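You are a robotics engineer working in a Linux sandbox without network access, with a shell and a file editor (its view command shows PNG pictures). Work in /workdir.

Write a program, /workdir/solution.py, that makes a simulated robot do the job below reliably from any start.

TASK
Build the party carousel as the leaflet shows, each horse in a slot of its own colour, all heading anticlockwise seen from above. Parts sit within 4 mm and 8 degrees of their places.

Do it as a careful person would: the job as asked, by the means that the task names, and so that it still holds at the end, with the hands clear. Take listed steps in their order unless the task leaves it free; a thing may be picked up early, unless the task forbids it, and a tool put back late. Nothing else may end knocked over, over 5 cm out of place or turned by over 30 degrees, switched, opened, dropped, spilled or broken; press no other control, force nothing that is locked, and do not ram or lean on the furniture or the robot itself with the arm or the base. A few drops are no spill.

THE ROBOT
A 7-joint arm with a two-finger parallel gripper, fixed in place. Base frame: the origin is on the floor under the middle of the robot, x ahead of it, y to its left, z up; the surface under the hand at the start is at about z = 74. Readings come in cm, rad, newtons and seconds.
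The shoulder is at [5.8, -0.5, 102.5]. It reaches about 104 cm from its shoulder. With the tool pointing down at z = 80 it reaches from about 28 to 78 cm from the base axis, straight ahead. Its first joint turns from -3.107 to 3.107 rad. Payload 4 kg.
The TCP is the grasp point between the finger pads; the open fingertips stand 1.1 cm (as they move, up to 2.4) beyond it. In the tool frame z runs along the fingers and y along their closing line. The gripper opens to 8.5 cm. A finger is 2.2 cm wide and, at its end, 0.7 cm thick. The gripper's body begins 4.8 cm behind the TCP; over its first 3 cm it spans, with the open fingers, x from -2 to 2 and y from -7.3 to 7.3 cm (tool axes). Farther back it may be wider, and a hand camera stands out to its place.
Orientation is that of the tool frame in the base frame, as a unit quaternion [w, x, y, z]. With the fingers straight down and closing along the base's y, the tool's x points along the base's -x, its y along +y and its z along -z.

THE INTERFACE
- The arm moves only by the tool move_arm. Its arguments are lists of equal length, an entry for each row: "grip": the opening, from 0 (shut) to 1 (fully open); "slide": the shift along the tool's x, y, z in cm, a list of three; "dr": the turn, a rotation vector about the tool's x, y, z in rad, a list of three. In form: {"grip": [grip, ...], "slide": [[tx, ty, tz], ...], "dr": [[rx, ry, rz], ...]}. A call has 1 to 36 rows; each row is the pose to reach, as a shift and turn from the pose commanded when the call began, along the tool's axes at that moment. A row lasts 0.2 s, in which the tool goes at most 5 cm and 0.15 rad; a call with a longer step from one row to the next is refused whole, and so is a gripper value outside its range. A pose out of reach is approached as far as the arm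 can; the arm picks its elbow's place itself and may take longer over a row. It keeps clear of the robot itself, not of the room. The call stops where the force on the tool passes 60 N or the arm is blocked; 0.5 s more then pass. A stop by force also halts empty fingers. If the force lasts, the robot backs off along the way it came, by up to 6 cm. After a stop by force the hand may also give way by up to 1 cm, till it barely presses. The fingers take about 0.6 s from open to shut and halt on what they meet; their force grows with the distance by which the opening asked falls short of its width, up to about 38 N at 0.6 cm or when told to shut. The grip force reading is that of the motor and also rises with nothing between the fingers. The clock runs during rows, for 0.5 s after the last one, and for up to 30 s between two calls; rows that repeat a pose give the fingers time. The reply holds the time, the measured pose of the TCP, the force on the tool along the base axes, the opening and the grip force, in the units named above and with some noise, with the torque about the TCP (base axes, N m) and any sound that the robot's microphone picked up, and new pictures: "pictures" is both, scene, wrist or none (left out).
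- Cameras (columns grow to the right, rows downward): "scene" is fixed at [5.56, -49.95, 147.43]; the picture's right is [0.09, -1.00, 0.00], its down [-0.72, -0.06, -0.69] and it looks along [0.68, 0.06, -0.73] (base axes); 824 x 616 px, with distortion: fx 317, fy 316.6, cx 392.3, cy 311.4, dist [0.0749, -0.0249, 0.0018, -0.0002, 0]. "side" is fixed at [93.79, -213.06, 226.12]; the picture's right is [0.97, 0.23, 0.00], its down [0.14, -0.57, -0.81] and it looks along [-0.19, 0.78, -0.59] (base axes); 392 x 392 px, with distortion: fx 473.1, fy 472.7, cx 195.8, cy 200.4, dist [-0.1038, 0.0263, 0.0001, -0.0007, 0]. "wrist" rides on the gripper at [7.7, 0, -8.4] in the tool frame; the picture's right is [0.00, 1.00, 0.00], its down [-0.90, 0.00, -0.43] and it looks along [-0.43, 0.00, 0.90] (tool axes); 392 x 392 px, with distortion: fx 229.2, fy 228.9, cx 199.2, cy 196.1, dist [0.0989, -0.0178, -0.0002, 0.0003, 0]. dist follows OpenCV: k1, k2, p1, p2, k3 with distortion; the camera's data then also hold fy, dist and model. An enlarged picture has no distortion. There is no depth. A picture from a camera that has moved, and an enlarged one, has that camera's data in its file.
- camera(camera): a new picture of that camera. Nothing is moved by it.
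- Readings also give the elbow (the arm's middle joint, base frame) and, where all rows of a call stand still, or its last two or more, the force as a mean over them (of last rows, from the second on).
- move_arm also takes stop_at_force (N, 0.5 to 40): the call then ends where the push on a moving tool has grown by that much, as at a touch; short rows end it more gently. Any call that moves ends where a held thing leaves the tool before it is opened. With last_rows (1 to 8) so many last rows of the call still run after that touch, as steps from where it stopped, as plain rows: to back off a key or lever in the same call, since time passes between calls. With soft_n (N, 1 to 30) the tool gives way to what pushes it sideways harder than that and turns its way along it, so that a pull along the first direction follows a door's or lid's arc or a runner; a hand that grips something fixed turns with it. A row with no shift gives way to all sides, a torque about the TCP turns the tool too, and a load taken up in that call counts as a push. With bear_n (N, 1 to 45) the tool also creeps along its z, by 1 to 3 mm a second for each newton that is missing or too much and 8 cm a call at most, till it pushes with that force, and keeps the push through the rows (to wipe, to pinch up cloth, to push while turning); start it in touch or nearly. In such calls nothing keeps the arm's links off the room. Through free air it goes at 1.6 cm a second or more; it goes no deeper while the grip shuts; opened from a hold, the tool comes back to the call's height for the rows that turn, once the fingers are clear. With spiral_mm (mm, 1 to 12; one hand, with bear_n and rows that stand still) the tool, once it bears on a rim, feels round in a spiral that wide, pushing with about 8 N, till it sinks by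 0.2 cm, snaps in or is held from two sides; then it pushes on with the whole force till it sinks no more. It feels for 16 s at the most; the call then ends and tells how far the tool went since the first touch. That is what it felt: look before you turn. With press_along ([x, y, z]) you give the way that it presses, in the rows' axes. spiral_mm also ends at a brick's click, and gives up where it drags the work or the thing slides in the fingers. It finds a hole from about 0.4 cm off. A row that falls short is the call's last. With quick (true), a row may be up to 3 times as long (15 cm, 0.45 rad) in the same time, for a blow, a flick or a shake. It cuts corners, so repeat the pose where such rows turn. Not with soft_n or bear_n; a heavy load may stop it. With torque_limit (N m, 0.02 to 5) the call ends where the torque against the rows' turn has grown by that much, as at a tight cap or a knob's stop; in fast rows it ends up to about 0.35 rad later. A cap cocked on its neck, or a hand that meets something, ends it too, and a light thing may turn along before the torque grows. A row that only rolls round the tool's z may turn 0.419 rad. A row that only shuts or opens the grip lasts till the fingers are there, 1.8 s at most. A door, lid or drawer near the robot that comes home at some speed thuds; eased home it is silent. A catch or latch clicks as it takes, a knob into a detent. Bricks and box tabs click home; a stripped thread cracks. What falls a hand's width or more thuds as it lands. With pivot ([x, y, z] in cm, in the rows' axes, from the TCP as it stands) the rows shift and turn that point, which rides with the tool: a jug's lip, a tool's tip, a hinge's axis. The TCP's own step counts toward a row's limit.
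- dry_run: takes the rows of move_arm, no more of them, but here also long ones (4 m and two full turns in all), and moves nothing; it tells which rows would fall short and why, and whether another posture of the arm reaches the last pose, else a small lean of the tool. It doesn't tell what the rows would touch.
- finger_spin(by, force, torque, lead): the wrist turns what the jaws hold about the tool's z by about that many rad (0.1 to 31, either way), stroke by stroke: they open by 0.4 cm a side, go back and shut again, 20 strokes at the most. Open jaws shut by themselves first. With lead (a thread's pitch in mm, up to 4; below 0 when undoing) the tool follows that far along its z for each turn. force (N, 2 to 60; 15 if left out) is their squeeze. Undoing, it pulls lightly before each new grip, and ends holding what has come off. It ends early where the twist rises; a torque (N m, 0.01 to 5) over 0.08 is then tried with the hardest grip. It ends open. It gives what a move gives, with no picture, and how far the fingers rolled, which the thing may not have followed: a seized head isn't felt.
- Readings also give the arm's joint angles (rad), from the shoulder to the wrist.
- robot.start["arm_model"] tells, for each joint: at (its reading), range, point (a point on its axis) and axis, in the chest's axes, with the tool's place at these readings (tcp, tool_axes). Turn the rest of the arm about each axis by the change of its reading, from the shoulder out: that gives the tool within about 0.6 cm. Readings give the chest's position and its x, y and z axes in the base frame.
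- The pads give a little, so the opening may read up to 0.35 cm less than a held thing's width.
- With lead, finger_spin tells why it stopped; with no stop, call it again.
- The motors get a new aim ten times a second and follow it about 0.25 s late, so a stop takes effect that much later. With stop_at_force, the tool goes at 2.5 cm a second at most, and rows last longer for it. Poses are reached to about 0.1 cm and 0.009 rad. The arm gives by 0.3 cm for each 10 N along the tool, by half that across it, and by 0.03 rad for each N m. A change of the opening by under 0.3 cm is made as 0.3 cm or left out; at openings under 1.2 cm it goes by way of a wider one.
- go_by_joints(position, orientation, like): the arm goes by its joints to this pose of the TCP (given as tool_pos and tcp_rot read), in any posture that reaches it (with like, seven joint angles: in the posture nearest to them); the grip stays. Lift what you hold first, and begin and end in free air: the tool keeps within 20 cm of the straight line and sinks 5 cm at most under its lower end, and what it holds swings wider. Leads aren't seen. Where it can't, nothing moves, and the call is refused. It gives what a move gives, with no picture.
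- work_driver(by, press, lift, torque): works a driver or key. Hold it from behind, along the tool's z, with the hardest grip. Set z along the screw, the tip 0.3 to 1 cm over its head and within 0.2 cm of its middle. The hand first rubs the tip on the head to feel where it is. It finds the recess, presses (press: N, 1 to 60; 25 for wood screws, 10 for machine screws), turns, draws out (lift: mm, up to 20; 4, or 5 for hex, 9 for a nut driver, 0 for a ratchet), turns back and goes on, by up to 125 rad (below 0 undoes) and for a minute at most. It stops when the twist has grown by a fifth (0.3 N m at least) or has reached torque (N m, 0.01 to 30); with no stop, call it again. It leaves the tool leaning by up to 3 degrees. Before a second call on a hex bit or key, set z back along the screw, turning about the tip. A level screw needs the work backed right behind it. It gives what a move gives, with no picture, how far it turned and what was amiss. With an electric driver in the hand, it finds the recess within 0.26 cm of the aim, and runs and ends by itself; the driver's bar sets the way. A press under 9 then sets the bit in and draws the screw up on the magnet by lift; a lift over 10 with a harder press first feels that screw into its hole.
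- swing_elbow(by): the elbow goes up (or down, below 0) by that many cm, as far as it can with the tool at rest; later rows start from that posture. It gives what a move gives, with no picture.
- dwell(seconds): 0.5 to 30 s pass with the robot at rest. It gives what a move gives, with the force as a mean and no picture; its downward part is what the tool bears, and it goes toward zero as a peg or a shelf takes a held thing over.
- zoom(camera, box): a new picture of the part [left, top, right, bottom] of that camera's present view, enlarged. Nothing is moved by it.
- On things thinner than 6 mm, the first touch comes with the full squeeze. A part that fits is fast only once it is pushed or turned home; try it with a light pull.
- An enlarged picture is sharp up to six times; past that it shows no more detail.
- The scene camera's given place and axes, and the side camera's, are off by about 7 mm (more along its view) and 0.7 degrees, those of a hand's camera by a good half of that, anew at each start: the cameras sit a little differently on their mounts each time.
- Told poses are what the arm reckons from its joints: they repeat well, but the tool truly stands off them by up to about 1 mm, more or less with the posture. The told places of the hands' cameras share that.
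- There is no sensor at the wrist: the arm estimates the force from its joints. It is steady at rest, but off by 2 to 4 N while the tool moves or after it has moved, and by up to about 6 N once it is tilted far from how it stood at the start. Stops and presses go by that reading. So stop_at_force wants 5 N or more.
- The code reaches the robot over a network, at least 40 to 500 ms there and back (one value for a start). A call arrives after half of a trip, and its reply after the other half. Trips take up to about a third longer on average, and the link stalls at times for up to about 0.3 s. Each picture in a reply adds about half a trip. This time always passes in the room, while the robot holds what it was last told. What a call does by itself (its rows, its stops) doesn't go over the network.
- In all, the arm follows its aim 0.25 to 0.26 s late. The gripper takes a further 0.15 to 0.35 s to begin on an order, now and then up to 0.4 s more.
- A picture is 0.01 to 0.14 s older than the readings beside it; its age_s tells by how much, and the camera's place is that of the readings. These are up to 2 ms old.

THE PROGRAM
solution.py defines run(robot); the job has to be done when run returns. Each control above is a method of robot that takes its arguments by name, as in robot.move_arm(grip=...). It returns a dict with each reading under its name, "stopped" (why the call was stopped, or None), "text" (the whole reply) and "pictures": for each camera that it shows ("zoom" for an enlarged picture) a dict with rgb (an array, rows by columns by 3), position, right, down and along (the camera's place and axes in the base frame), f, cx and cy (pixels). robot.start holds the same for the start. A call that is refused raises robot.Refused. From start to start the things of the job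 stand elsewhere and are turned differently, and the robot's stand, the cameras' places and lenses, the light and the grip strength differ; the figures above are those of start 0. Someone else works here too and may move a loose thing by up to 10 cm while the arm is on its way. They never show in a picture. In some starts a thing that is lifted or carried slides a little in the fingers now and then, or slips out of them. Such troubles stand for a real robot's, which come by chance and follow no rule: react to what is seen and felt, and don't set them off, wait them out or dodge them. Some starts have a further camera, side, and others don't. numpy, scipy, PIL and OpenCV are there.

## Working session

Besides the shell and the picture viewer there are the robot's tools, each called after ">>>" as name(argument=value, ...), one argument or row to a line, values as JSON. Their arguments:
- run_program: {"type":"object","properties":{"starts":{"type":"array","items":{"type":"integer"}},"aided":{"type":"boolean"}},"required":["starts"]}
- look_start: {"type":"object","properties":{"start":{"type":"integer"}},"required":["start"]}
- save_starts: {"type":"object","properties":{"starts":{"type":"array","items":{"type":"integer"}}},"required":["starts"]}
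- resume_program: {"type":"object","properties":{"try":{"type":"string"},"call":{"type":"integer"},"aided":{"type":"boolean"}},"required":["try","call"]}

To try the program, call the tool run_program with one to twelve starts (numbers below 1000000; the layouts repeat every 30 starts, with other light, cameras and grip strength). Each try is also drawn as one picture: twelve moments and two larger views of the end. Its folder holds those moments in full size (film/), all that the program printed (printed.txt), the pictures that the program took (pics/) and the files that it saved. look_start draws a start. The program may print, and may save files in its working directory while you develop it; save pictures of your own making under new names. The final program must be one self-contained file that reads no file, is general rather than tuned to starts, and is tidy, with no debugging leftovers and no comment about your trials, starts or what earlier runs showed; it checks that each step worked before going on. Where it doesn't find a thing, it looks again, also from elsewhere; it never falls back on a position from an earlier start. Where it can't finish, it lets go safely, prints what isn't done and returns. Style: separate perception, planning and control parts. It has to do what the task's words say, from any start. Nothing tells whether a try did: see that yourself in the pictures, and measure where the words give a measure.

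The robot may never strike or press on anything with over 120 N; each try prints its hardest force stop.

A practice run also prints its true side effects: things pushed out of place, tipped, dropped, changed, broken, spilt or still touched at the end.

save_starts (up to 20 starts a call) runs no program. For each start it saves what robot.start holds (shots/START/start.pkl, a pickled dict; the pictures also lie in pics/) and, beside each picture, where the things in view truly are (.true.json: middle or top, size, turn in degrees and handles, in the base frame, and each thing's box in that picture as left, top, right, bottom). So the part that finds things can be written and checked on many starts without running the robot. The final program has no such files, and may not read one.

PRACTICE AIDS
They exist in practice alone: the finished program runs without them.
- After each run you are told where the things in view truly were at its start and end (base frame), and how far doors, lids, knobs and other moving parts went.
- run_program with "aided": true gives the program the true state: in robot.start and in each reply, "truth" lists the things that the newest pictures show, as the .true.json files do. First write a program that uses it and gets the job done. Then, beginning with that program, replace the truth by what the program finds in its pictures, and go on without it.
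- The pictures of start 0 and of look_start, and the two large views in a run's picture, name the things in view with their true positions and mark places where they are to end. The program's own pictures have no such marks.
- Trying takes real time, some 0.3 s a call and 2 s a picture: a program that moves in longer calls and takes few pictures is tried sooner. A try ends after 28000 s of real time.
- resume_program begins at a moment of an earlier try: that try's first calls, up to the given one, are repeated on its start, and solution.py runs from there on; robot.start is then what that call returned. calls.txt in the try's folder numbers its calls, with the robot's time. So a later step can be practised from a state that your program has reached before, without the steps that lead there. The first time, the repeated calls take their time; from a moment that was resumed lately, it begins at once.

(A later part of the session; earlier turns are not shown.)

```bash
cd /workdir; wc -l dev/*.py; cat dev/p0_head.py dev/p1_geometry.py dev/p2_shapes.py
```

```text
   15 dev/p0_head.py
  158 dev/p1_geometry.py
  159 dev/p2_shapes.py
  302 dev/p3_camera.py
  255 dev/p4_finding.py
  112 dev/p5_arm.py
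  257 dev/p6_planner.py
  121 dev/p7_control.py
  418 dev/p8_job.py
 1797 total
"""Builds the party carousel in the order of its leaflet.

Lengths are in cm, angles in rad, forces in N. A pose is a 4 x 4 matrix in the
robot's base frame unless its name says otherwise. The file has five parts:
geometry, the shapes of the parts, perception, planning, control and the job.
"""
import functools
import itertools
from collections import namedtuple

import cv2
import numpy as np
from scipy.spatial import ConvexHull, cKDTree
from scipy.spatial.transform import Rotation


# =============================================================================
# Geometry
# =============================================================================

UP = np.array([0.0, 0.0, 1.0])


def turn(vector):
    """The rotation matrix of a rotation vector."""
    return cv2.Rodrigues(np.asarray(vector, float))[0]


def turn_vector(rotation):
    return Rotation.from_matrix(rotation).as_rotvec()


def frame(origin=(0, 0, 0), rotation=None, yaw=0.0):
    pose = np.eye(4)
    pose[:3, :3] = turn(UP * yaw) if rotation is None else rotation
    pose[:3, 3] = origin
    return pose


def inverse(pose):
    return np.linalg.inv(pose)


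def apply(pose, points):
    return np.asarray(points, float) @ pose[:3, :3].T + pose[:3, 3]


def shifted(pose, shift):
    return frame(pose[:3, 3] + shift, pose[:3, :3])


def nudged(pose, twist, about):
    """The pose turned by twist[3:] about a point and shifted by twist[:3]."""
    rotation = turn(twist[3:])
    return frame(about + twist[:3] - rotation @ about, rotation) @ pose


def unit(vector):
    vector = np.asarray(vector, float)
    return vector / np.maximum(np.linalg.norm(vector, axis=-1, keepdims=True), 1e-12)


def wrap(angle, period=2 * np.pi):
    return (angle + period / 2) % period - period / 2


def yaw_of(pose):
    return np.arctan2(pose[1, 0], pose[0, 0])


def lean_of(pose):
    """The angle between the pose's z axis and the vertical."""
    return np.arccos(np.clip(pose[2, 2], -1, 1))


def gap(first, second):
    """The distance and the angle between two poses."""
    return (np.linalg.norm(first[:3, 3] - second[:3, 3]),
            np.linalg.norm(turn_vector(first[:3, :3].T @ second[:3, :3])))


class Mesh:
    """Coloured triangles, with the edges that can show in a picture."""

    def __init__(self, *solids):
        triangles = np.concatenate([solid[0] for solid in solids])
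        colours = np.concatenate([solid[1] for solid in solids])
        normals = np.cross(triangles[:, 1] - triangles[:, 0], triangles[:, 2] - triangles[:, 0])
        solid = np.linalg.norm(normals, axis=1) > 1e-7
        self.triangles, self.colours, self.normals = triangles[solid], colours[solid], unit(normals[solid])
        corners = self.triangles.reshape(-1, 3)
        self.centre = (corners.min(0) + corners.max(0)) / 2
        self.radius = np.linalg.norm(corners - self.centre, axis=1).max()
        ids = np.unique(corners.round(5) + 0.0, axis=0, return_inverse=True)[1].reshape(-1, 3)
        users = {}
        for face, corner in itertools.product(range(len(ids)), range(3)):
            key = frozenset((ids[face, corner], ids[face, (corner + 1) % 3]))
            users.setdefault(key, []).append((face, corner))
        face, corner, other = np.array([(*used[0], used[-1][0]) for used in users.values()]).T
        self.edges = np.stack([self.triangles[face, corner], self.triangles[face, (corner + 1) % 3]], 1)
        self.sides = np.c_[face, other]
        self.sharp = ((face == other) | (self.colours[face] != self.colours[other])
                      | ((self.normals[face] * self.normals[other]).sum(1) < 0.85))

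    def skin(self, spacing):
        """Points all over the surface, about that far apart."""
        points = []
        for corners in self.triangles:
            apex, *foot = np.roll(corners, -np.linalg.norm(corners - np.roll(corners, 1, 0), axis=1).argmin() - 1, 0)
            for share in np.linspace(0, 1, int(np.linalg.norm(foot - apex, axis=1).max() / spacing) + 2):
                first, last = apex + share * (foot - apex)
                points.append(np.linspace(first, last, int(np.linalg.norm(last - first) / spacing) + 2))
        points = np.concatenate(points)
        return points[np.unique(np.rint(points / spacing * 1.6), axis=0, return_index=True)[1]]


def circle(radius, z, count=32):
    angles = np.arange(count) * 2 * np.pi / count
    return np.c_[radius * np.cos(angles), radius * np.sin(angles), np.full(count, float(z))]


def oblong(half_x, half_y, z, count=4):
    """A rectangle's rim: its corners, or as many points as a circle that it is joined to."""
    if count == 4:
        rim = np.array([[1, -1], [1, 1], [-1, 1], [-1, -1]], float)
    else:
        rim = circle(1, 0, count)[:, :2]
        rim /= np.abs(rim).max(1, keepdims=True)
    return np.c_[rim * [half_x, half_y], np.full(count, float(z))]


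def loft(rings, colour):
    """The skin over rings listed up the outside. colour is broadcast to (bands, points of a ring)."""
    low, high = np.array(rings[:-1]), np.array(rings[1:])
    low_next, high_next = np.roll(low, -1, 1), np.roll(high, -1, 1)
    triangles = np.concatenate([np.stack([low, low_next, high_next], 2), np.stack([low, high_next, high], 2)])
    return triangles.reshape(-1, 3, 3), np.tile(np.broadcast_to(colour, low.shape[:2]).ravel(), 2)


def lathe(profile, colour, count=32):
    return loft([circle(radius, z, count) for radius, z in profile], colour)


def stack(profile, colour):
    return loft([oblong(*section) for section in profile], colour)


def block(half_x, half_y, low, high, colour):
    return stack([(0, 0, low), (half_x, half_y, low), (half_x, half_y, high), (0, 0, high)], colour)


def plate(outline, half_thickness, colour):
    """An outline, anticlockwise in (x, z), given thickness along y."""
    outline = np.array(outline, float)
    left, ears = list(range(len(outline))), []
    while len(left) > 2:
        for k in range(len(left)):
            ear = [left[k - 2], left[k - 1], left[k]]
            (ax, az), (bx, bz) = outline[ear[1:]] - outline[ear[0]]
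            corners = outline[ear].astype(np.float32)
            if ax * bz > az * bx and all(cv2.pointPolygonTest(corners, outline[i].tolist(), False) < 0
                                         for i in left if i not in ear):
                break
        ears.append(ear)
        left.remove(ear[1])
    front, back = (np.insert(outline, 1, y, 1) for y in (-half_thickness, half_thickness))
    triangles = np.concatenate([front[ears], back[ears][:, ::-1], loft([back, front], colour)[0]])
    return triangles, np.full(len(triangles), colour)


def placed(solid, pose):
    return apply(pose, solid[0]), solid[1]



# =============================================================================
# Shapes: the parts, the fixtures and the hand
# =============================================================================

TABLE_TOP = 74.0
TABLE, CREAM, GOLD, WOOD, RED, PINK, GREEN, BLUE, DARK, MOTLEY, ANY = range(11)
QUARTER = np.pi / 2

# Where the fingers may take a part: its width there, the stretch of its axis, how much less this
# hold is liked and, where it has flats, their breadth and the directions of closing.
Hold = namedtuple("Hold", "width low high cost breadth closings", defaults=(0.0, 0.0, None))

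# Where a part goes on another: its pose there, into how many equal turns a full one divides
# (0 where it is round) and how deep it goes in.
Seat = namedtuple("Seat", "pose turns depth")


class Kind:
    """A sort of thing. Its frame stands in the middle of its foot.

    turns: how often it looks the same in a full turn, 0 if always. core: the height and radius of
    a level disc inside it. grain: the size of its coarse features. lying: its other ways to rest.
    """

    def __init__(self, name, solids, turns, core, grain, holds=(), lying=()):
        self.name, self.mesh, self.turns = name, Mesh(*solids), turns
        self.core, self.grain, self.holds = core, grain, holds
        self.rests = [np.eye(4)]
        for rotation in lying:
            offset = rotation @ UP * core[0]
            self.rests.append(frame((-offset[0], -offset[1], -(self.skin @ rotation[2]).min()), rotation))

    def skin(self):
        return self.mesh.skin(max(0.3, self.grain / 2))


def on_side(roll=0.0, droop=0.0):
    """A thing laid down with its top toward x, rolled about its own axis."""
    return turn([0, QUARTER + droop, 0]) @ turn(UP * roll)


def stripes(count):
    return np.where(np.arange(4 * count) // 4 % 2, CREAM, RED)


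def socket(outer, inner, low, high, colour):
    (outer_x, outer_y), (inner_x, inner_y) = outer, inner
    return stack([(outer_x, outer_y, low), (outer_x, outer_y, high), (inner_x + 0.115, inner_y + 0.115, high),
                  (inner_x, inner_y, high - 0.2), (inner_x, inner_y, low)], colour)


SLOTS = [Seat(frame(yaw=k * np.pi / 3) @ frame((7.4, 0, 1.8), yaw=QUARTER), 1, 1.2) for k in range(6)]
SLOT_COLOURS = [PINK, BLUE, GREEN] * 2
RINGS = [Seat(frame(yaw=(k + 0.5) * QUARTER) @ frame((6.4, 0, 0.5)), 0, 0.7) for k in range(4)]
STALLS = [Seat(frame((x, y, 1.0)), 2, 1.4) for x in (-9, 0, 9) for y in (-3.2, 3.2)]
COLUMN_SEAT = Seat(frame((0, 0, 1.9)), 4, 1.6)
DECK_SEAT = Seat(frame((0, 0, 9.95)), 4, 4.05)
POST_SEAT = Seat(frame((0, 0, 11.85)), 4, 2.15)
CANOPY_SEAT = Seat(frame((0, 0, 5.5)), 0, 1.4)
FLAG_SEAT = Seat(frame((0, 0, 3.2)), 0, 1.2)

BASE = Kind("base", [
    lathe([(10.52, 1.0), (10.52, 1.2), (10.5, 1.57), (10.33, 1.8), (0, 1.8)], [[GOLD]] + 3 * [[CREAM]], 96),
    socket((1.84, 1.84), (1.04, 1.04), 1.8, 3.5, GOLD),
    *[placed(socket((1.243, 0.835), (0.74, 0.335), 0, 1.19, colour), slot.pose)
      for slot, colour in zip(SLOTS, SLOT_COLOURS)]], 2, (1.7, 9.5), 0.7)

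DECK = Kind("deck", [
    loft([circle(0, 0, 96), circle(9.85, 0, 96), circle(9.85, 0.5, 96), circle(9.72, 0.5, 96), circle(2, 0.5, 96),
          circle(2, 1.9, 96), oblong(1.04, 1.04, 1.9, 96), oblong(1.04, 1.04, 0, 96)],
         [[CREAM], [GOLD], [GOLD], [CREAM], [GOLD], [GOLD], [GOLD]]),
    *[placed(lathe([(2.1, 0), (2.1, 0.7), (1.88, 0.7), (1.785, 0.54), (1.785, 0)], GOLD), ring.pose)
      for ring in RINGS]], 4, (0.4, 9.0), 0.5, [Hold(4.0, 0.7, 1.9)])

COLUMN = Kind("column", [
    block(1, 1, 0, 1.6, WOOD), lathe([(0, 1.6), (1.8, 1.6), (1.8, 9.95), (0, 9.95)], stripes(8)),
    stack([(1, 1, 9.95), (1, 1, 13.62), (0.8, 0.8, 14), (0, 0, 14)], WOOD)], 4, (6, 1.2), 0.4,
    [Hold(2.0, 10.6, 13.6, 0, 2.0, (0, QUARTER, np.pi, -QUARTER)), Hold(3.6, 6.2, 9.9, 0.4), Hold(3.6, 1.9, 6.2, 1.0)],
    [on_side(k * QUARTER / 3) for k in range(3)])

HORSE_OUTLINE = [
    (-2.95, 4.18), (-2.45, 3.86), (-2.32, 4.86), (-2.14, 4.98), (-2.13, 4.45), (-1.74, 3.85), (-1.75, 2.84),
    (-1.27, 2.84), (-1.13, 3.67), (-0.78, 4.02), (0.86, 4.02), (0.85, 2.92), (1.33, 2.93), (1.56, 4.02),
    (2.26, 3.97), (2.44, 3.34), (2.86, 3.45), (2.75, 4.43), (1.83, 4.76), (2.12, 5.99), (2.71, 5.74), (2.96, 6.06),
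    (2.35, 6.9), (1.95, 7.21), (1.72, 7.62), (1.36, 6.8), (0.57, 5.65), (-0.82, 5.65), (-2.35, 5.72), (-2.85, 5.2)]

HORSES = {colour: Kind(name + " horse", [
    plate(HORSE_OUTLINE, 0.3, colour), block(0.7, 0.3, 0, 1.78, GOLD), block(0.37, 0.3, 1.78, 4.03, GOLD),
    block(0.37, 0.3, 5.66, 9.22, GOLD), placed(block(0.72, 0.32, 4.83, 5.67, CREAM), frame((-0.14, 0, 0)))],
    1, (4.6, 0), 0.3, [Hold(0.74, 7.85, 9.2, 0, 0.6, (0, np.pi)), Hold(0.6, 7.3, 9.2, 0.8, 0.7, (QUARTER, -QUARTER))],
    [on_side(QUARTER), on_side(-QUARTER)]) for colour, name in ((PINK, "pink"), (BLUE, "blue"), (GREEN, "green"))}

JAR = Kind("jar", [
    lathe([(0, 0), (1.56, 0), (1.69, 0.13), (1.69, 3.26), (1.7, 4.07), (1.55, 4.17), (0, 4.2)],
          3 * [[MOTLEY]] + 3 * [[GOLD]])], 0, (2.1, 1.1), 0.4, [Hold(3.39, 1.3, 4.1)], [on_side()])

POST = Kind("post", [
    lathe([(0, 0), (1.8, 0), (1.8, 5.4), (1.71, 5.5), (0.6, 5.5), (0.6, 6.68), (0.45, 6.9), (0, 6.9)],
          4 * [[GOLD]] + 3 * [[WOOD]])], 0, (2.8, 1.2), 0.4, [Hold(3.6, 2.2, 5.4)], [on_side()])

CANOPY = Kind("canopy", [
    lathe([(0, 0), (6.9, 0), (6.9, 0.58), (1.6, 2.93)], stripes(16), 64),
    lathe([(1.6, 2.93), (1.6, 4.39), (0.78, 4.39), (0.635, 4.17), (0.635, 3), (0, 3)], GOLD, 64)],
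    8, (0.5, 6.0), 0.5, [Hold(3.2, 3.1, 4.39)])

FLAG = Kind("flag", [
    lathe([(0, 0), (0.48, 0), (0.58, 0.2), (0.58, 1.19), (0.9, 1.19), (0.9, 2.6), (0.25, 2.6), (0.25, 6), (0, 6)], GOLD),
    plate([(0.2, 4.3), (2.71, 5.1), (0.2, 5.9)], 0.105, GOLD)], 1, (1.9, 0.3), 0.3, [Hold(1.8, 1.42, 2.6)],
    [on_side(roll) for roll in (1.3, -1.3)])

RACK = Kind("rack", [block(13, 5.5, 0, 1, WOOD), *[
    placed(socket((1.17, 0.76), (0.76, 0.34), 0, 1.4, WOOD), stall.pose) for stall in STALLS]], 2, (0.9, 4.5), 0.9)

HOLDER = Kind("holder", [
    block(6.47, 2.97, 0, 0.78, WOOD), placed(socket((1.6, 1.6), (1.06, 1.06), 0.78, 2.2, WOOD), frame((-3.5, 0, 0))),
    placed(lathe([(1.2, 0.78), (1.2, 2), (0.72, 2), (0.72, 0.78)], WOOD), frame((3.5, 0, 0)))], 1, (0.7, 2.3), 0.5)

LEAFLET = Kind("leaflet", [
    plate([(-7.4, 0), (11.9, 0), (11.9, 0.2), (-7, 0.2), (7.7, 27.8), (7.5, 27.8)], 21.1, CREAM)], 1, (14, 0), 2.0)

WIDEST = 8.5


def fingertip(opening):
    """How far the fingertips stand beyond the TCP."""
    return np.sqrt(5.68 ** 2 - (opening / 2 - 0.54) ** 2) - 3.2


def beads(start, end, radius):
    """A rod as a string of balls, each a row of x, y, z and radius."""
    count = int(np.linalg.norm(np.subtract(end, start)) / max(radius, 0.4)) + 2
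    return np.c_[np.linspace(start, end, count), np.full(count, radius)]


def moved_beads(pose, balls):
    return np.c_[apply(pose, balls[:, :3]), balls[:, 3]]


@functools.cache
def hand_beads(opening):
    """The fingers, the gripper's body, the camera and the wrist, in the tool frame."""
    tip, pad = fingertip(opening), opening / 2
    knuckle = np.interp(opening, [0, 4, WIDEST], [5.5, 6.1, 6.3]), np.interp(opening, [0, WIDEST], [-6.3, -8.7])
    rods = [((-1.05, pad + y, tip - 0.05), (1.05, pad + y, tip - 0.05), 0.05) for y in (0.05, 0.65)]
    rods += [((x, pad + 0.36, tip - 0.36), (x, pad + 0.36, tip - 3.7), 0.36) for x in (-0.75, 0, 0.75)]
    for side in (-1, 1):
        rods += [((0.55 * side, pad + 0.65, tip - 1.6), (0.55 * side, pad + 0.9, tip - 3.5), 0.6),
                 ((0.6 * side, pad + 1.0, tip - 3.5), (0.6 * side, pad + 2.4, tip - 5.1), 0.8),
                 ((0.6 * side, pad + 2.5, tip - 5.1), (0.6 * side, *knuckle), 0.9),
                 ((1.2 * side, pad + 0.8, tip - 4.5), (1.2 * side, 1.3, -7.7), 0.8)]
    rods += [((0, *knuckle), (0, 1.5, -8.3), 1.4), ((0, 2.2, -8.4), (0, 0, -8.4), 2.1),
             ((5, 2.5, -16), (5, 0, -16), 2.8)]
    half = np.concatenate([beads(*rod) for rod in rods])
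    middle = [beads((0, 0, -12), (0, 0, -31), 4.6), beads((4, 0, -12), (8.4, 0, -10.4), 2.0),
              beads((-4.2, 0, -10), (-4.2, 0, -12), 2.5)]
    return np.concatenate([half, half * [1, -1, 1, 1], *middle])
```

```bash
cd /workdir; cat dev/p3_camera.py
```

```text
# =============================================================================
# Perception: cameras, colours and the fitting of shapes to pictures
# =============================================================================

# For each colour: its hue, the spread of that hue and the range of its saturation.
HUES = {TABLE: (216, 24, 0.18, 0.60), BLUE: (215, 16, 0.44, 1.5), GOLD: (44, 8, 0.30, 1.5),
        WOOD: (29, 7, 0.25, 0.80), RED: (354, 10, 0.50, 1.5), PINK: (332, 12, 0.19, 0.66),
        GREEN: (130, 28, 0.20, 1.5)}


def likeness(rgb, white):
    """How much each pixel looks like each colour, from 0 to 1, along a new last axis."""
    balanced = (rgb / np.array(white, np.float32)).astype(np.float32).reshape(-1, 1, 3)
    hue, saturation, value = cv2.cvtColor(balanced, cv2.COLOR_RGB2HSV).reshape(-1, 3).T

    def rise(x, at, width):
        return np.clip((x - at) / width + 0.5, 0, 1)

    like = np.zeros((len(hue), ANY + 1), np.float32)
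    lit = rise(value, 22, 20)
    for colour, (middle, spread, least, most) in HUES.items():
        like[:, colour] = (np.exp(-0.5 * (wrap(hue - middle, 360) / spread) ** 2) * lit
                           * rise(saturation, least, 0.14) * rise(-saturation, -most, 0.14))
    glaring = rise(rgb.reshape(-1, 3).min(1), 205, 30)
    like[:, TABLE] *= 1 - glaring
    like[:, CREAM] = np.maximum(rise(-saturation, -0.2, 0.16) * rise(value, 55, 40), glaring)
    like[:, DARK] = rise(-value, -60, 40) * rise(-saturation, -0.4, 0.3)
    like[:, MOTLEY] = 1 - like[:, TABLE]
    like[:, ANY] = 1
    return like.reshape(*rgb.shape[:-1], -1)


class Mount:
    """By how much a camera truly sits off its told place, in its own axes, and how it renders cream."""

    def __init__(self, spread):
        self.twist = np.zeros(6)
        self.spread = np.array(spread, float)
        self.white = (1.07, 1.0, 0.89)

    def balance(self, views, base_pose):
        """Takes the camera's colour cast from the base's top and from the table round it."""
        tints = []
        for ring, own in ((circle(4.5, 1.8), (1, 1, 1)), (circle(13, 0), (0.8, 1, 1.29))):
            points, samples = apply(base_pose, ring), []
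            for view in views:
                pixels = view.project(points)
                samples += list(view.rgb[view.index(pixels[view.shows(pixels) & ~view.blocked(points)])])
            if len(samples) > 12:
                tints.append(np.median([rgb / max(rgb[1], 1) for rgb in samples], axis=0) / own)
        if tints:
            self.white = tuple(np.clip(np.mean(tints, axis=0), (0.95, 1, 0.75), (1.22, 1, 1.02)))


class View:
    """A picture with the camera that took it and the robot's links, as balls, at that moment."""

    def __init__(self, picture, mount, links=np.zeros((0, 4))):
        self.rgb = np.asarray(picture["rgb"], np.float32)
        self.size = np.array(self.rgb.shape[1::-1])
        axes = np.array([picture["right"], picture["down"], picture["along"]], float).T
        self.told = frame(picture["position"], Rotation.from_matrix(axes).as_matrix())
        self.focal = np.array([picture["f"], picture.get("fy", picture["f"])], float)
        self.middle = np.array([picture["cx"], picture["cy"]], float) - 0.5
        self.distortion = np.array(picture.get("dist", np.zeros(5)), float)
        self.mount = mount
        self.links = links[np.linalg.norm(links[:, :3] - self.told[:3, 3], axis=1) > links[:, 3] + 2]
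        self._colours = {}

    @property
    def pose(self):
        return self.told @ frame(self.mount.twist[:3], turn(self.mount.twist[3:]))

    @property
    def colours(self):
        white = self.mount.white
        if white not in self._colours:
            self._colours = {white: likeness(cv2.GaussianBlur(self.rgb, (0, 0), 0.6), white)}
        return self._colours[white]

    def project(self, points):
        """The pixels of points; far outside the picture for those that the lens can't show."""
        local = apply(inverse(self.pose), points)
        flat = local[..., :2] / np.maximum(local[..., 2:], 1e-3)
        x, y = np.moveaxis(np.clip(flat, -3, 3), -1, 0)
        k1, k2, p1, p2, k3 = self.distortion
        r2 = x * x + y * y
        radial = np.where(r2 < 3.2, 1 + r2 * (k1 + r2 * (k2 + r2 * k3)), 9)
        bent = np.stack([x * radial + 2 * p1 * x * y + p2 * (r2 + 2 * x * x),
                         y * radial + 2 * p2 * x * y + p1 * (r2 + 2 * y * y)], -1)
        return bent * self.focal + self.middle

    def shows(self, pixels, border=2):
        return ((pixels >= border) & (pixels <= self.size - 1 - border)).all(-1)

    def on_level(self, pixels, z):
        """Where the pixels' rays meet the level z."""
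        flat = ((np.asarray(pixels, float) - self.middle) / self.focal).reshape(-1, 1, 2)
        flat = cv2.undistortPoints(flat, np.eye(3), self.distortion).reshape(-1, 2)
        pose = self.pose
        rays = np.c_[flat, np.ones(len(flat))] @ pose[:3, :3].T
        return pose[:3, 3] + rays * ((z - pose[2, 3]) / np.minimum(rays[:, 2], -1e-3))[:, None]

    def blocked(self, points):
        """Which points lie behind the robot's own links."""
        eye = self.pose[:3, 3]
        rays, balls = (points - eye).astype(np.float32), (self.links[:, :3] - eye).astype(np.float32)
        along = unit(rays).astype(np.float32) @ balls.T
        grazing = np.sqrt((balls ** 2).sum(1) - self.links[:, 3] ** 2).astype(np.float32)
        return ((along > grazing) & (along < np.linalg.norm(rays, axis=1, keepdims=True))).any(1)

    def pixel_size(self, points):
        return np.linalg.norm(points - self.told[:3, 3], axis=-1) / self.focal[0]

    def index(self, pixels):
        """The rows and columns nearest to pixels."""
        return tuple(np.clip(np.rint(pixels[..., k]), 0, self.size[k] - 1).astype(int) for k in (1, 0))


def cast(eye, points, bodies):
    """For rays from the eye through the points: the share of the way to the first hit, and its colour."""
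    rays = (points - eye).astype(np.float32)
    directions = unit(rays)
    nearness, colours = np.zeros(len(rays)), np.full(len(rays), ANY)
    for mesh, pose in bodies:
        centre = apply(pose, mesh.centre) - eye
        reach = np.linalg.norm(centre)
        near = np.arange(len(rays))
        if reach > mesh.radius:
            near = near[directions @ centre > np.sqrt(reach ** 2 - mesh.radius ** 2)]
        if not len(near):
            continue
        corners = apply(pose, mesh.triangles) - eye
        duals = np.cross(np.roll(corners, -1, 1), np.roll(corners, -2, 1))
        volume = (duals[:, 0] * corners[:, 0]).sum(1)
        facing = volume < -1e-9
        if not facing.any():
            continue
        duals = (duals[facing] / volume[facing, None, None]).astype(np.float32)
        a, b, c = (rays[near] @ duals[:, k].T for k in range(3))
        hits = np.where(np.minimum(np.minimum(a, b), c) >= -1e-5, a + b + c, 0)
        first = hits.argmax(1)
        hit = hits[np.arange(len(near)), first]
        nearer = hit > nearness[near]
        nearness[near[nearer]] = hit[nearer]
        colours[near[nearer]] = mesh.colours[facing][first[nearer]]
    return 1 / np.maximum(nearness, 1e-9), colours


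Outline = namedtuple("Outline", "points across left right")


def outline(view, mesh, pose, others, count=300, apart=0.0):
    """Points on a body's edges that the view shows, in the body's frame, with the colours on their sides.

    across leads from each point to where its right colour lies, at least `apart` off.
    """
    eye = view.pose[:3, 3]
    local_eye = apply(inverse(pose), eye)
    facing = ((local_eye - mesh.triangles[:, 0]) * mesh.normals).sum(1)[mesh.sides] > 0
    edges = mesh.edges[(mesh.sharp & facing.any(1)) | (facing[:, 0] != facing[:, 1])]
    ends = view.project(apply(pose, edges))
    edges = edges[(ends.max(1) > 0).all(1) & (ends.min(1) < view.size).all(1)]
    lengths = np.linalg.norm(np.diff(unit(edges - local_eye), axis=1)[:, 0], axis=1)
    total = np.cumsum(np.r_[0, lengths])
    count = int(min(count, total[-1] * view.focal[0] / 2))
    at = (np.arange(count) + 0.5) / max(count, 1) * total[-1]
    index = np.searchsorted(total, at) - 1
    start, along = edges[index, 0], edges[index, 1] - edges[index, 0]
    points = start + along * ((at - total[index]) / lengths[index])[:, None]
    world = apply(pose, points)
    across = unit(np.cross(along, points - local_eye)) * np.maximum(1.8 * view.pixel_size(world), apart)[:, None]
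    probes = np.concatenate([world, apply(pose, points - across), apply(pose, points + across)])
    share, colours = cast(eye, probes, [(mesh, pose), *others])
    share, (_, left, right) = share.reshape(3, -1), colours.reshape(3, -1)
    seen = ((1 - share[0]) * np.linalg.norm(world - eye, axis=1) < 0.05) & view.shows(view.project(world))
    seen[seen] = ~view.blocked(probes.reshape(3, -1, 3)[:, seen].reshape(-1, 3)).reshape(3, -1).any(0)
    return Outline(points[seen], across[seen], left[seen], right[seen])


def side_likeness(like, own, opposite):
    """How well colours suit a side; where the side's colour is unknown, it has to differ from the opposite one."""
    rows = np.arange(len(own))
    return np.where((own == ANY)[:, None], 1 - like[rows, :, opposite], like[rows, :, own])


Matches = namedtuple("Matches", "points pixels normals weights colours")


def match_edges(view, line, pose, reach):
    """Seeks each outline point's edge in the picture, up to `reach` cm across it."""
    world = apply(pose, line.points)
    pixels = view.project(world)
    ahead = view.project(apply(pose, line.points + line.across)) - pixels
    along = np.cross(line.across @ pose[:3, :3].T, unit(world - view.pose[:3, 3]))
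    normals = unit((view.project(world + along) - pixels) @ [[0, 1], [-1, 0]])
    normals *= np.sign((normals * ahead).sum(1, keepdims=True))
    span = max(reach / np.median(view.pixel_size(world)), 2.5)
    step = max(1.0, span / 14)
    offsets = np.arange(-np.ceil(span / step) - 3, np.ceil(span / step) + 4) * step
    spots = (pixels[:, None] + normals[:, None] * offsets[:, None]).astype(np.float32)
    image = cv2.GaussianBlur(view.rgb, (0, 0), 0.6 * step)
    profile = cv2.remap(image, spots, None, cv2.INTER_LINEAR, borderMode=cv2.BORDER_REPLICATE)
    like = likeness(profile, view.mount.white)
    left = side_likeness(like, line.left, line.right)
    right = side_likeness(like, line.right, line.left)
    suits = np.maximum(left[:, :-6], left[:, 1:-5]) * np.maximum(right[:, 5:-1], right[:, 6:])
    slope = np.linalg.norm(profile[:, 2:] - profile[:, :-2], axis=2)[:, 1:-1]
    before, here, after = slope[:, :-2], slope[:, 1:-1], slope[:, 2:]
    peak = (here >= before) & (here > after) & (here > 7)
    score = peak * here / (here + 25) * (0.08 + suits) * np.exp(-0.5 * (offsets[3:-3] / span) ** 2)
    rows, best = np.arange(len(pixels)), score.argmax(1)
    before, here, after = before[rows, best], here[rows, best], after[rows, best]
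    offset = offsets[3:-3][best] + step * 0.5 * (after - before) / np.maximum(2 * here - before - after, 1e-6)
    weights = score[rows, best] * np.where(line.left != line.right, 1, 0.4)
    return Matches(line.points, pixels + normals * offset[:, None], normals, weights, np.c_[line.left, line.right])


def misfit(view, matches, pose):
    return ((view.project(apply(pose, matches.points)) - matches.pixels) * matches.normals).sum(1)


def spreads(shift=(0, 0, 0), tilt=0.0, spin=0.0):
    """Twists, one a row, by which a pose may be off: shifts along x, y, z, tilts and a spin about z."""
    twists = np.diag([*shift, tilt, tilt, spin]).astype(float)
    return twists[twists.any(1)]


class Guess:
    """A body's pose as it is being fitted. It may move along `freedoms`, each row a likely amount."""

    def __init__(self, mesh, pose, freedoms, about=None):
        self.mesh, self.start, self.freedoms = mesh, pose, np.reshape(freedoms, (-1, 6))
        self.about = apply(pose, mesh.centre) if about is None else about
        self.amounts = np.zeros(len(self.freedoms))
        self.agreement, self.count = 0.0, 0
        self.covariance = np.eye(len(self.amounts))

    @property
    def pose(self):
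        return nudged(self.start, self.amounts @ self.freedoms, self.about)

    def judge(self, findings):
        """Notes how many edge points were sought and, colour by colour alike, what share was found."""
        found, colours = [np.zeros(0, bool)], [np.zeros((0, 2), int)]
        for view, matches, size in findings:
            telling = matches.colours[:, 0] != matches.colours[:, 1]
            close = np.abs(misfit(view, matches, self.pose)) < max(1.0, 0.05 / size)
            found.append((close & (matches.weights > 0.15))[telling])
            colours.append(matches.colours[telling])
        found, colours = np.concatenate(found), np.concatenate(colours)
        groups = [found[(colours == colour).any(1)] for colour in np.unique(self.mesh.colours)]
        weights = np.array([min(len(group), 20) for group in groups])
        self.count = len(found)
        shares = [group.mean() if len(group) else 0 for group in groups]
        self.agreement = weights @ shares / max(weights.sum(), 12)

    def doubt(self, point):
        """The standard deviations along x, y and z of a point that rides with the body."""
        moves = self.freedoms[:, :3] + np.cross(self.freedoms[:, 3:], point - self.about)
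        return np.sqrt(np.diag(moves.T @ self.covariance @ moves))


def fit(views, guesses, others, reaches=(0.5, 0.25, 0.1, 0.04), mounts=(), count=300):
    """Moves the guesses, and the given camera mounts, till their edges lie on those of the pictures."""
    unknowns = [(guess.amounts, np.ones(len(guess.amounts))) for guess in guesses]
    unknowns += [(mount.twist, mount.spread) for mount in mounts]
    bounds = np.cumsum([0] + [len(values) for values, _ in unknowns])
    pairs = []
    for reach in reaches:
        pairs = []
        for view, (k, guess) in itertools.product(views, enumerate(guesses)):
            rest = others + [(other.mesh, other.pose) for other in guesses if other is not guess]
            line = outline(view, guess.mesh, guess.pose, rest, count)
            if len(line.points) >= 6:
                size = np.median(view.pixel_size(apply(guess.pose, line.points)))
                moving = [k] + [len(guesses) + m for m, mount in enumerate(mounts) if mount is view.mount]
                pairs.append((view, guess, match_edges(view, line, guess.pose, reach), size, moving))
        for share in (0.8, 0.4, 0.25):
            normal = np.eye(bounds[-1])
            pull = -np.concatenate([values / scale for values, scale in unknowns])
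            for view, guess, matches, size, moving in pairs:
                errors = misfit(view, matches, guess.pose)
                jacobian = np.zeros((len(errors), bounds[-1]))
                for k in moving:
                    values, scale = unknowns[k]
                    for i in range(len(values)):
                        values[i] += 1e-3 * scale[i]
                        jacobian[:, bounds[k] + i] = (misfit(view, matches, guess.pose) - errors) * 1e3
                        values[i] -= 1e-3 * scale[i]
                width = max(share * reach / size, 0.7)
                weights = matches.weights / (1 + (errors / width) ** 2) ** 2 / (1 + (0.03 / size) ** 2)
                normal += jacobian.T @ (jacobian * weights[:, None])
                pull -= jacobian.T @ (errors * weights)
            covariance = np.linalg.inv(normal)
            for k, (values, scale) in enumerate(unknowns):
                values += (covariance @ pull)[bounds[k]:bounds[k + 1]] * scale
    for k, guess in enumerate(guesses):
        guess.covariance = covariance[bounds[k]:bounds[k + 1], bounds[k]:bounds[k + 1]]
        guess.judge([(view, matches, size) for view, owner, matches, size, _ in pairs if owner is guess])
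    return pairs
```

```bash
cd /workdir; cat dev/p4_finding.py
```

```text
# =============================================================================
# Perception: finding things and keeping track of them
# =============================================================================

class Thing:
    """Something on the table. One that sits in a seat has a support and moves along with it.

    clarity is how well it has shown in the scene camera where it stands now.
    """

    def __init__(self, kind, pose, support=None):
        self.kind, self.pose, self.support = kind, pose, support
        self.clarity = 0.0

    @property
    def root(self):
        return self.support.root if self.support else self

    @property
    def body(self):
        return self.kind.mesh, self.pose

    @property
    def middle(self):
        return apply(self.pose, self.kind.mesh.centre)

    @property
    def skin(self):
        return apply(self.pose, self.kind.skin)


def best_views(views, point, count):
    """The views that show a point, the finest first."""
    showing = [view for view in views if view.shows(view.project(point), 8) and not view.blocked(point[None])[0]]
    return sorted(showing, key=lambda view: view.pixel_size(point))[:count]


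def unexplained(view, things):
    """Which pixels show neither a known thing nor the dark of the robot."""
    mask = (view.colours[..., DARK] < 0.5).astype(np.uint8)
    for thing in things:
        pixels = view.project(apply(thing.pose, thing.kind.skin[::3]))
        pixels = pixels[view.shows(pixels, -60)]
        if len(pixels):
            cv2.fillConvexPoly(mask, cv2.convexHull(np.rint(pixels).astype(np.int32)), 0)
    return mask


def colour_share(views, masks, spots, offsets, colours):
    """For each spot: how much the points at these offsets from it have one of the colours, within the masks."""
    total, count = np.zeros(len(spots)), np.zeros(len(spots))
    for view, mask in zip(views, masks):
        pixels = view.project(spots[:, None] + offsets)
        seen = view.shows(pixels) * mask[view.index(pixels)]
        total = total + (view.colours[view.index(pixels)][..., colours].max(-1) * seen).sum(1)
        count = count + seen.sum(1)
    return total / np.maximum(count + 0.1 * len(offsets), len(offsets))


def outline_score(views, kind, pose, shifts, others):
    """For each shift of a pose: how well the colours beside its edges suit the pictures."""
    total, count = np.zeros(len(shifts)), 0
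    for view in views:
        line = outline(view, kind.mesh, pose, others, 110, kind.grain)
        points, across, left, right = (values[line.left != line.right] for values in line)
        suits = 1
        for side, own, opposite in ((-1, left, right), (1, right, left)):
            index = view.index(view.project(apply(pose, points + side * across) + shifts[:, None]))
            suits = suits * np.where(own == ANY, 1 - view.colours[(*index, opposite)], view.colours[(*index, own)])
        total, count = total + suits.sum(1), count + len(points)
    return total / max(count, 25)


def grid(low, high, step):
    """Spots on the table's level, in rows and columns."""
    x, y = np.meshgrid(np.arange(low[0], high[0], step), np.arange(low[1], high[1], step))
    return np.stack([x, y, np.full_like(x, TABLE_TOP)], -1)


def beyond(hull, points):
    """How far points lie outside a convex outline on the table; below zero inside."""
    return (points[:, :2] @ hull.equations[:, :2].T + hull.equations[:, 2]).max(1)


def likely_poses(views, kind, rest, spots, things, most):
    """Poses at some of the spots at which a thing of this kind may rest, each with its score."""
    upright = lean_of(rest) < 0.1
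    core = apply(rest, UP * kind.core[0])
    colours = np.unique(kind.mesh.colours)
    masks = [unexplained(view, things) for view in views]
    spots = spots[colour_share(views, masks, spots, core[None], colours) > 0.4]
    probes = np.r_[core + circle(kind.core[1], 0, 8) * (1 if upright else 0.5), [0.5 * core, core]]
    spots = spots[colour_share(views, masks, spots, probes, colours) > 0.55]
    sweep = np.linalg.norm(apply(rest, kind.skin)[:, :2], axis=1).max()
    promise = (sum(np.sqrt(colour_share(views, masks, spots, probes, [colour])) for colour in colours)
               + colour_share(views, masks, spots, circle(sweep + 1.5, 0, 12), [TABLE]))
    turns = kind.turns if upright else 1
    yaws = np.arange(0, 2 * np.pi / turns, 1.5 * kind.grain / sweep) if turns else [0.0]
    others, found = [thing.body for thing in things], []
    while len(spots) and len(found) < most:
        spot = spots[promise.argmax()]
        near = np.linalg.norm(spots - spot, axis=1) < 5 * kind.grain + 2
        chosen = best_views(views, spot + core, 3)
        scores = np.array([outline_score(chosen, kind, frame(spot, yaw=yaw) @ rest, spots[near] - spot, others)
                           for yaw in yaws])
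        yaw, shift = np.unravel_index(scores.argmax(), scores.shape)
        found.append((scores.max(), frame(spots[near][shift], yaw=yaws[yaw]) @ rest))
        spots, promise = spots[~near], promise[~near]
    return found


def refined(views, kind, pose, others, shift, spin, mounts=()):
    """Fits a thing that rests at about this pose, give or take the shift and the spin."""
    lying = lean_of(pose) > 0.5
    tilt = 0.15 if lying else 0.02 if kind in HORSES.values() else 0.0
    freedoms = spreads((shift, shift, 0.15 if lying else 0.01), tilt, spin if kind.turns or lying else 0.0)
    guess = Guess(kind.mesh, pose, freedoms, None if lying else pose[:3, 3])
    fit(views, [guess], others, np.geomspace(1.5 * shift, 0.05, 3 + int(shift > 0.3) + int(shift > 0.9)), mounts)
    return guess


def seated_guess(thing, slack=1.0):
    """A guess for a thing that stands level but may have been nudged."""
    spin = 0.03 * slack if thing.kind.turns else 0.0
    return Guess(thing.kind.mesh, thing.pose, spreads((0.2 * slack, 0.2 * slack, 0.03), 0.0, spin), thing.pose[:3, 3])


def hole_turn(view, pose):
    """By how much the square hole under the post is turned from the pose, and how plainly it shows."""
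    def brightness(radii):
        points = apply(pose, np.stack([circle(radius, 0, 72) for radius in radii]))
        pixels = view.project(points).astype(np.float32)
        return cv2.remap(view.rgb.sum(2), pixels, None, cv2.INTER_LINEAR).mean(0)

    corners, face = brightness(np.linspace(1.12, 1.38, 6)), brightness(np.linspace(1.53, 1.67, 3))
    difference = np.abs(corners / max(np.median(face), 1) - 1)
    wave = (difference * np.exp(4j * np.arange(72) * np.pi / 36)).mean()
    return np.angle(-wave) / 4, abs(wave) / max(difference.std(), 1e-6)


FIXTURES = {DECK: 1, RACK: 1, CANOPY: 1, HOLDER: 1, LEAFLET: 1}
SMALL_PARTS = {COLUMN: 1, POST: 1, JAR: 4, FLAG: 1}
STOCK = {BASE: 1, **FIXTURES, **SMALL_PARTS, **{horse: 2 for horse in HORSES.values()}}


class Tabletop:
    """All that is known to stand on the table."""

    def __init__(self):
        self.things = []
        self.edge = None

    def trace_edge(self, views):
        """Widens the table's known outline by the largest stretch of its colour in the views."""
        spots = grid((-40, -125), (130, 125), 1.0)
        masks = [unexplained(view, []) for view in views]
        share = colour_share(views, masks, spots.reshape(-1, 3), np.zeros((1, 3)), [TABLE]).reshape(spots.shape[:2])
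        bare = cv2.morphologyEx((share > 0.55).astype(np.uint8), cv2.MORPH_OPEN, np.ones((3, 3), np.uint8))
        count, labels = cv2.connectedComponents(cv2.dilate(bare, np.ones((9, 9), np.uint8)))
        points = [thing.skin[::20, :2] for thing in self.things]
        if count > 1:
            points.append(spots[(labels == np.bincount(labels[bare > 0]).argmax()) & (bare > 0)][:, :2])
        if self.edge is not None:
            points.append(self.edge.points[self.edge.vertices])
        self.edge = ConvexHull(np.concatenate(points))

    def spots(self, step, margin):
        """Spots all over the table; while its outline is unknown, all over the arm's easy reach."""
        if self.edge is None:
            spots = grid((-10, -80), (80, 80), step).reshape(-1, 3)
            return spots[np.abs(np.linalg.norm(spots[:, :2], axis=1) - 52) < 28]
        spots = grid(self.edge.min_bound, self.edge.max_bound, step).reshape(-1, 3)
        return spots[beyond(self.edge, spots) < -margin]

    def of_kind(self, kind):
        return [thing for thing in self.things if thing.kind is kind]

    def lacking(self, kinds=STOCK):
        return [kind for kind in kinds if len(self.of_kind(kind)) < STOCK[kind]]

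    def borne_by(self, support):
        """A thing and all that rests on it."""
        return [support] + [above for thing in self.things if thing.support is support
                            for above in self.borne_by(thing)]

    def bodies(self, without=()):
        return [thing.body for thing in self.things if thing not in without]

    def whole(self, root):
        """A thing together with all that rests on it, as one thing."""
        members = self.borne_by(root)
        if len(members) == 1:
            return root
        solids = [placed((member.kind.mesh.triangles, member.kind.mesh.colours), inverse(root.pose) @ member.pose)
                  for member in members]
        return Thing(Kind(root.kind.name, solids, 1, root.kind.core, root.kind.grain), root.pose)

    def relocate(self, thing, pose):
        change = pose @ inverse(thing.pose)
        for member in self.borne_by(thing):
            member.pose = change @ member.pose

    def forget(self, thing):
        gone = self.borne_by(thing)
        self.things = [other for other in self.things if other not in gone]

    def possible(self, kind, pose):
        """Whether a thing could stand there: in room of its own and, if it is the leaflet, facing the work."""
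        if not self.things:
            return True
        if kind is LEAFLET and pose[:3, 0] @ (pose[:3, 3] - self.things[0].middle) < 0:
            return False
        skin = cKDTree(np.concatenate([thing.skin for thing in self.things]))
        return (skin.query(apply(pose, kind.skin[::7]), distance_upper_bound=1)[0] < 0.3).mean() < 0.25

    def sightings(self, views, kind, rests, count):
        """Fitted guesses at where some things of a kind may be."""
        spots = self.spots(max(kind.grain, 0.45), 1.5)
        leads = [lead for rest in rests for lead in likely_poses(views, kind, rest, spots, self.things, count + 8)]
        leads = [pose for score, pose in sorted(leads, key=lambda lead: -lead[0]) if score > 0.22]
        return [refined(best_views(views, apply(pose, kind.mesh.centre), 5), kind, pose, self.bodies(), kind.grain, 0.2)
                for pose in leads[:count + 2]]

    def seek(self, views, kinds, sure, lying=False):
        """Adds the lacking things of these kinds that the views show, the plainest first."""
        found = [(guess, kind) for kind in self.lacking(kinds)
                 for guess in self.sightings(views, kind, kind.rests if lying else kind.rests[:1],
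                                             STOCK[kind] - len(self.of_kind(kind)))]
        for guess, kind in sorted(found, key=lambda pair: -pair[0].agreement):
            if guess.agreement > sure and self.lacking([kind]) and self.possible(kind, guess.pose):
                self.things.append(Thing(kind, guess.pose))

    def seek_in_stalls(self, views, rack):
        """Adds the lacking horses that stand in the rack."""
        found = []
        for stall in STALLS:
            place = rack.pose @ stall.pose
            options = [(kind, place @ frame(yaw=yaw)) for kind in self.lacking(HORSES.values()) for yaw in (0, np.pi)]
            if options and all(gap(thing.pose, place)[0] > 1 for thing in self.things):
                chosen = best_views(views, place[:3, 3] + UP * 3, 5)
                kind, pose = max(options, key=lambda one: outline_score(chosen, *one, np.zeros((1, 3)), self.bodies()))
                found.append((refined(chosen, kind, pose, self.bodies(), 0.15, 0.05).agreement, kind, pose))
        for agreement, kind, pose in sorted(found, key=lambda one: -one[0]):
            if agreement > 0.17 and self.lacking([kind]):
                self.things.append(Thing(kind, pose, rack))

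    def take_stock(self, views):
        """Adds whatever is lacking and shows in the views."""
        self.seek(views, FIXTURES, 0.45)
        for rack in self.of_kind(RACK):
            self.seek_in_stalls(views, rack)
        self.seek(views, SMALL_PARTS, 0.65)
        self.seek(views, [*SMALL_PARTS, *HORSES.values()], 0.5, lying=True)
```

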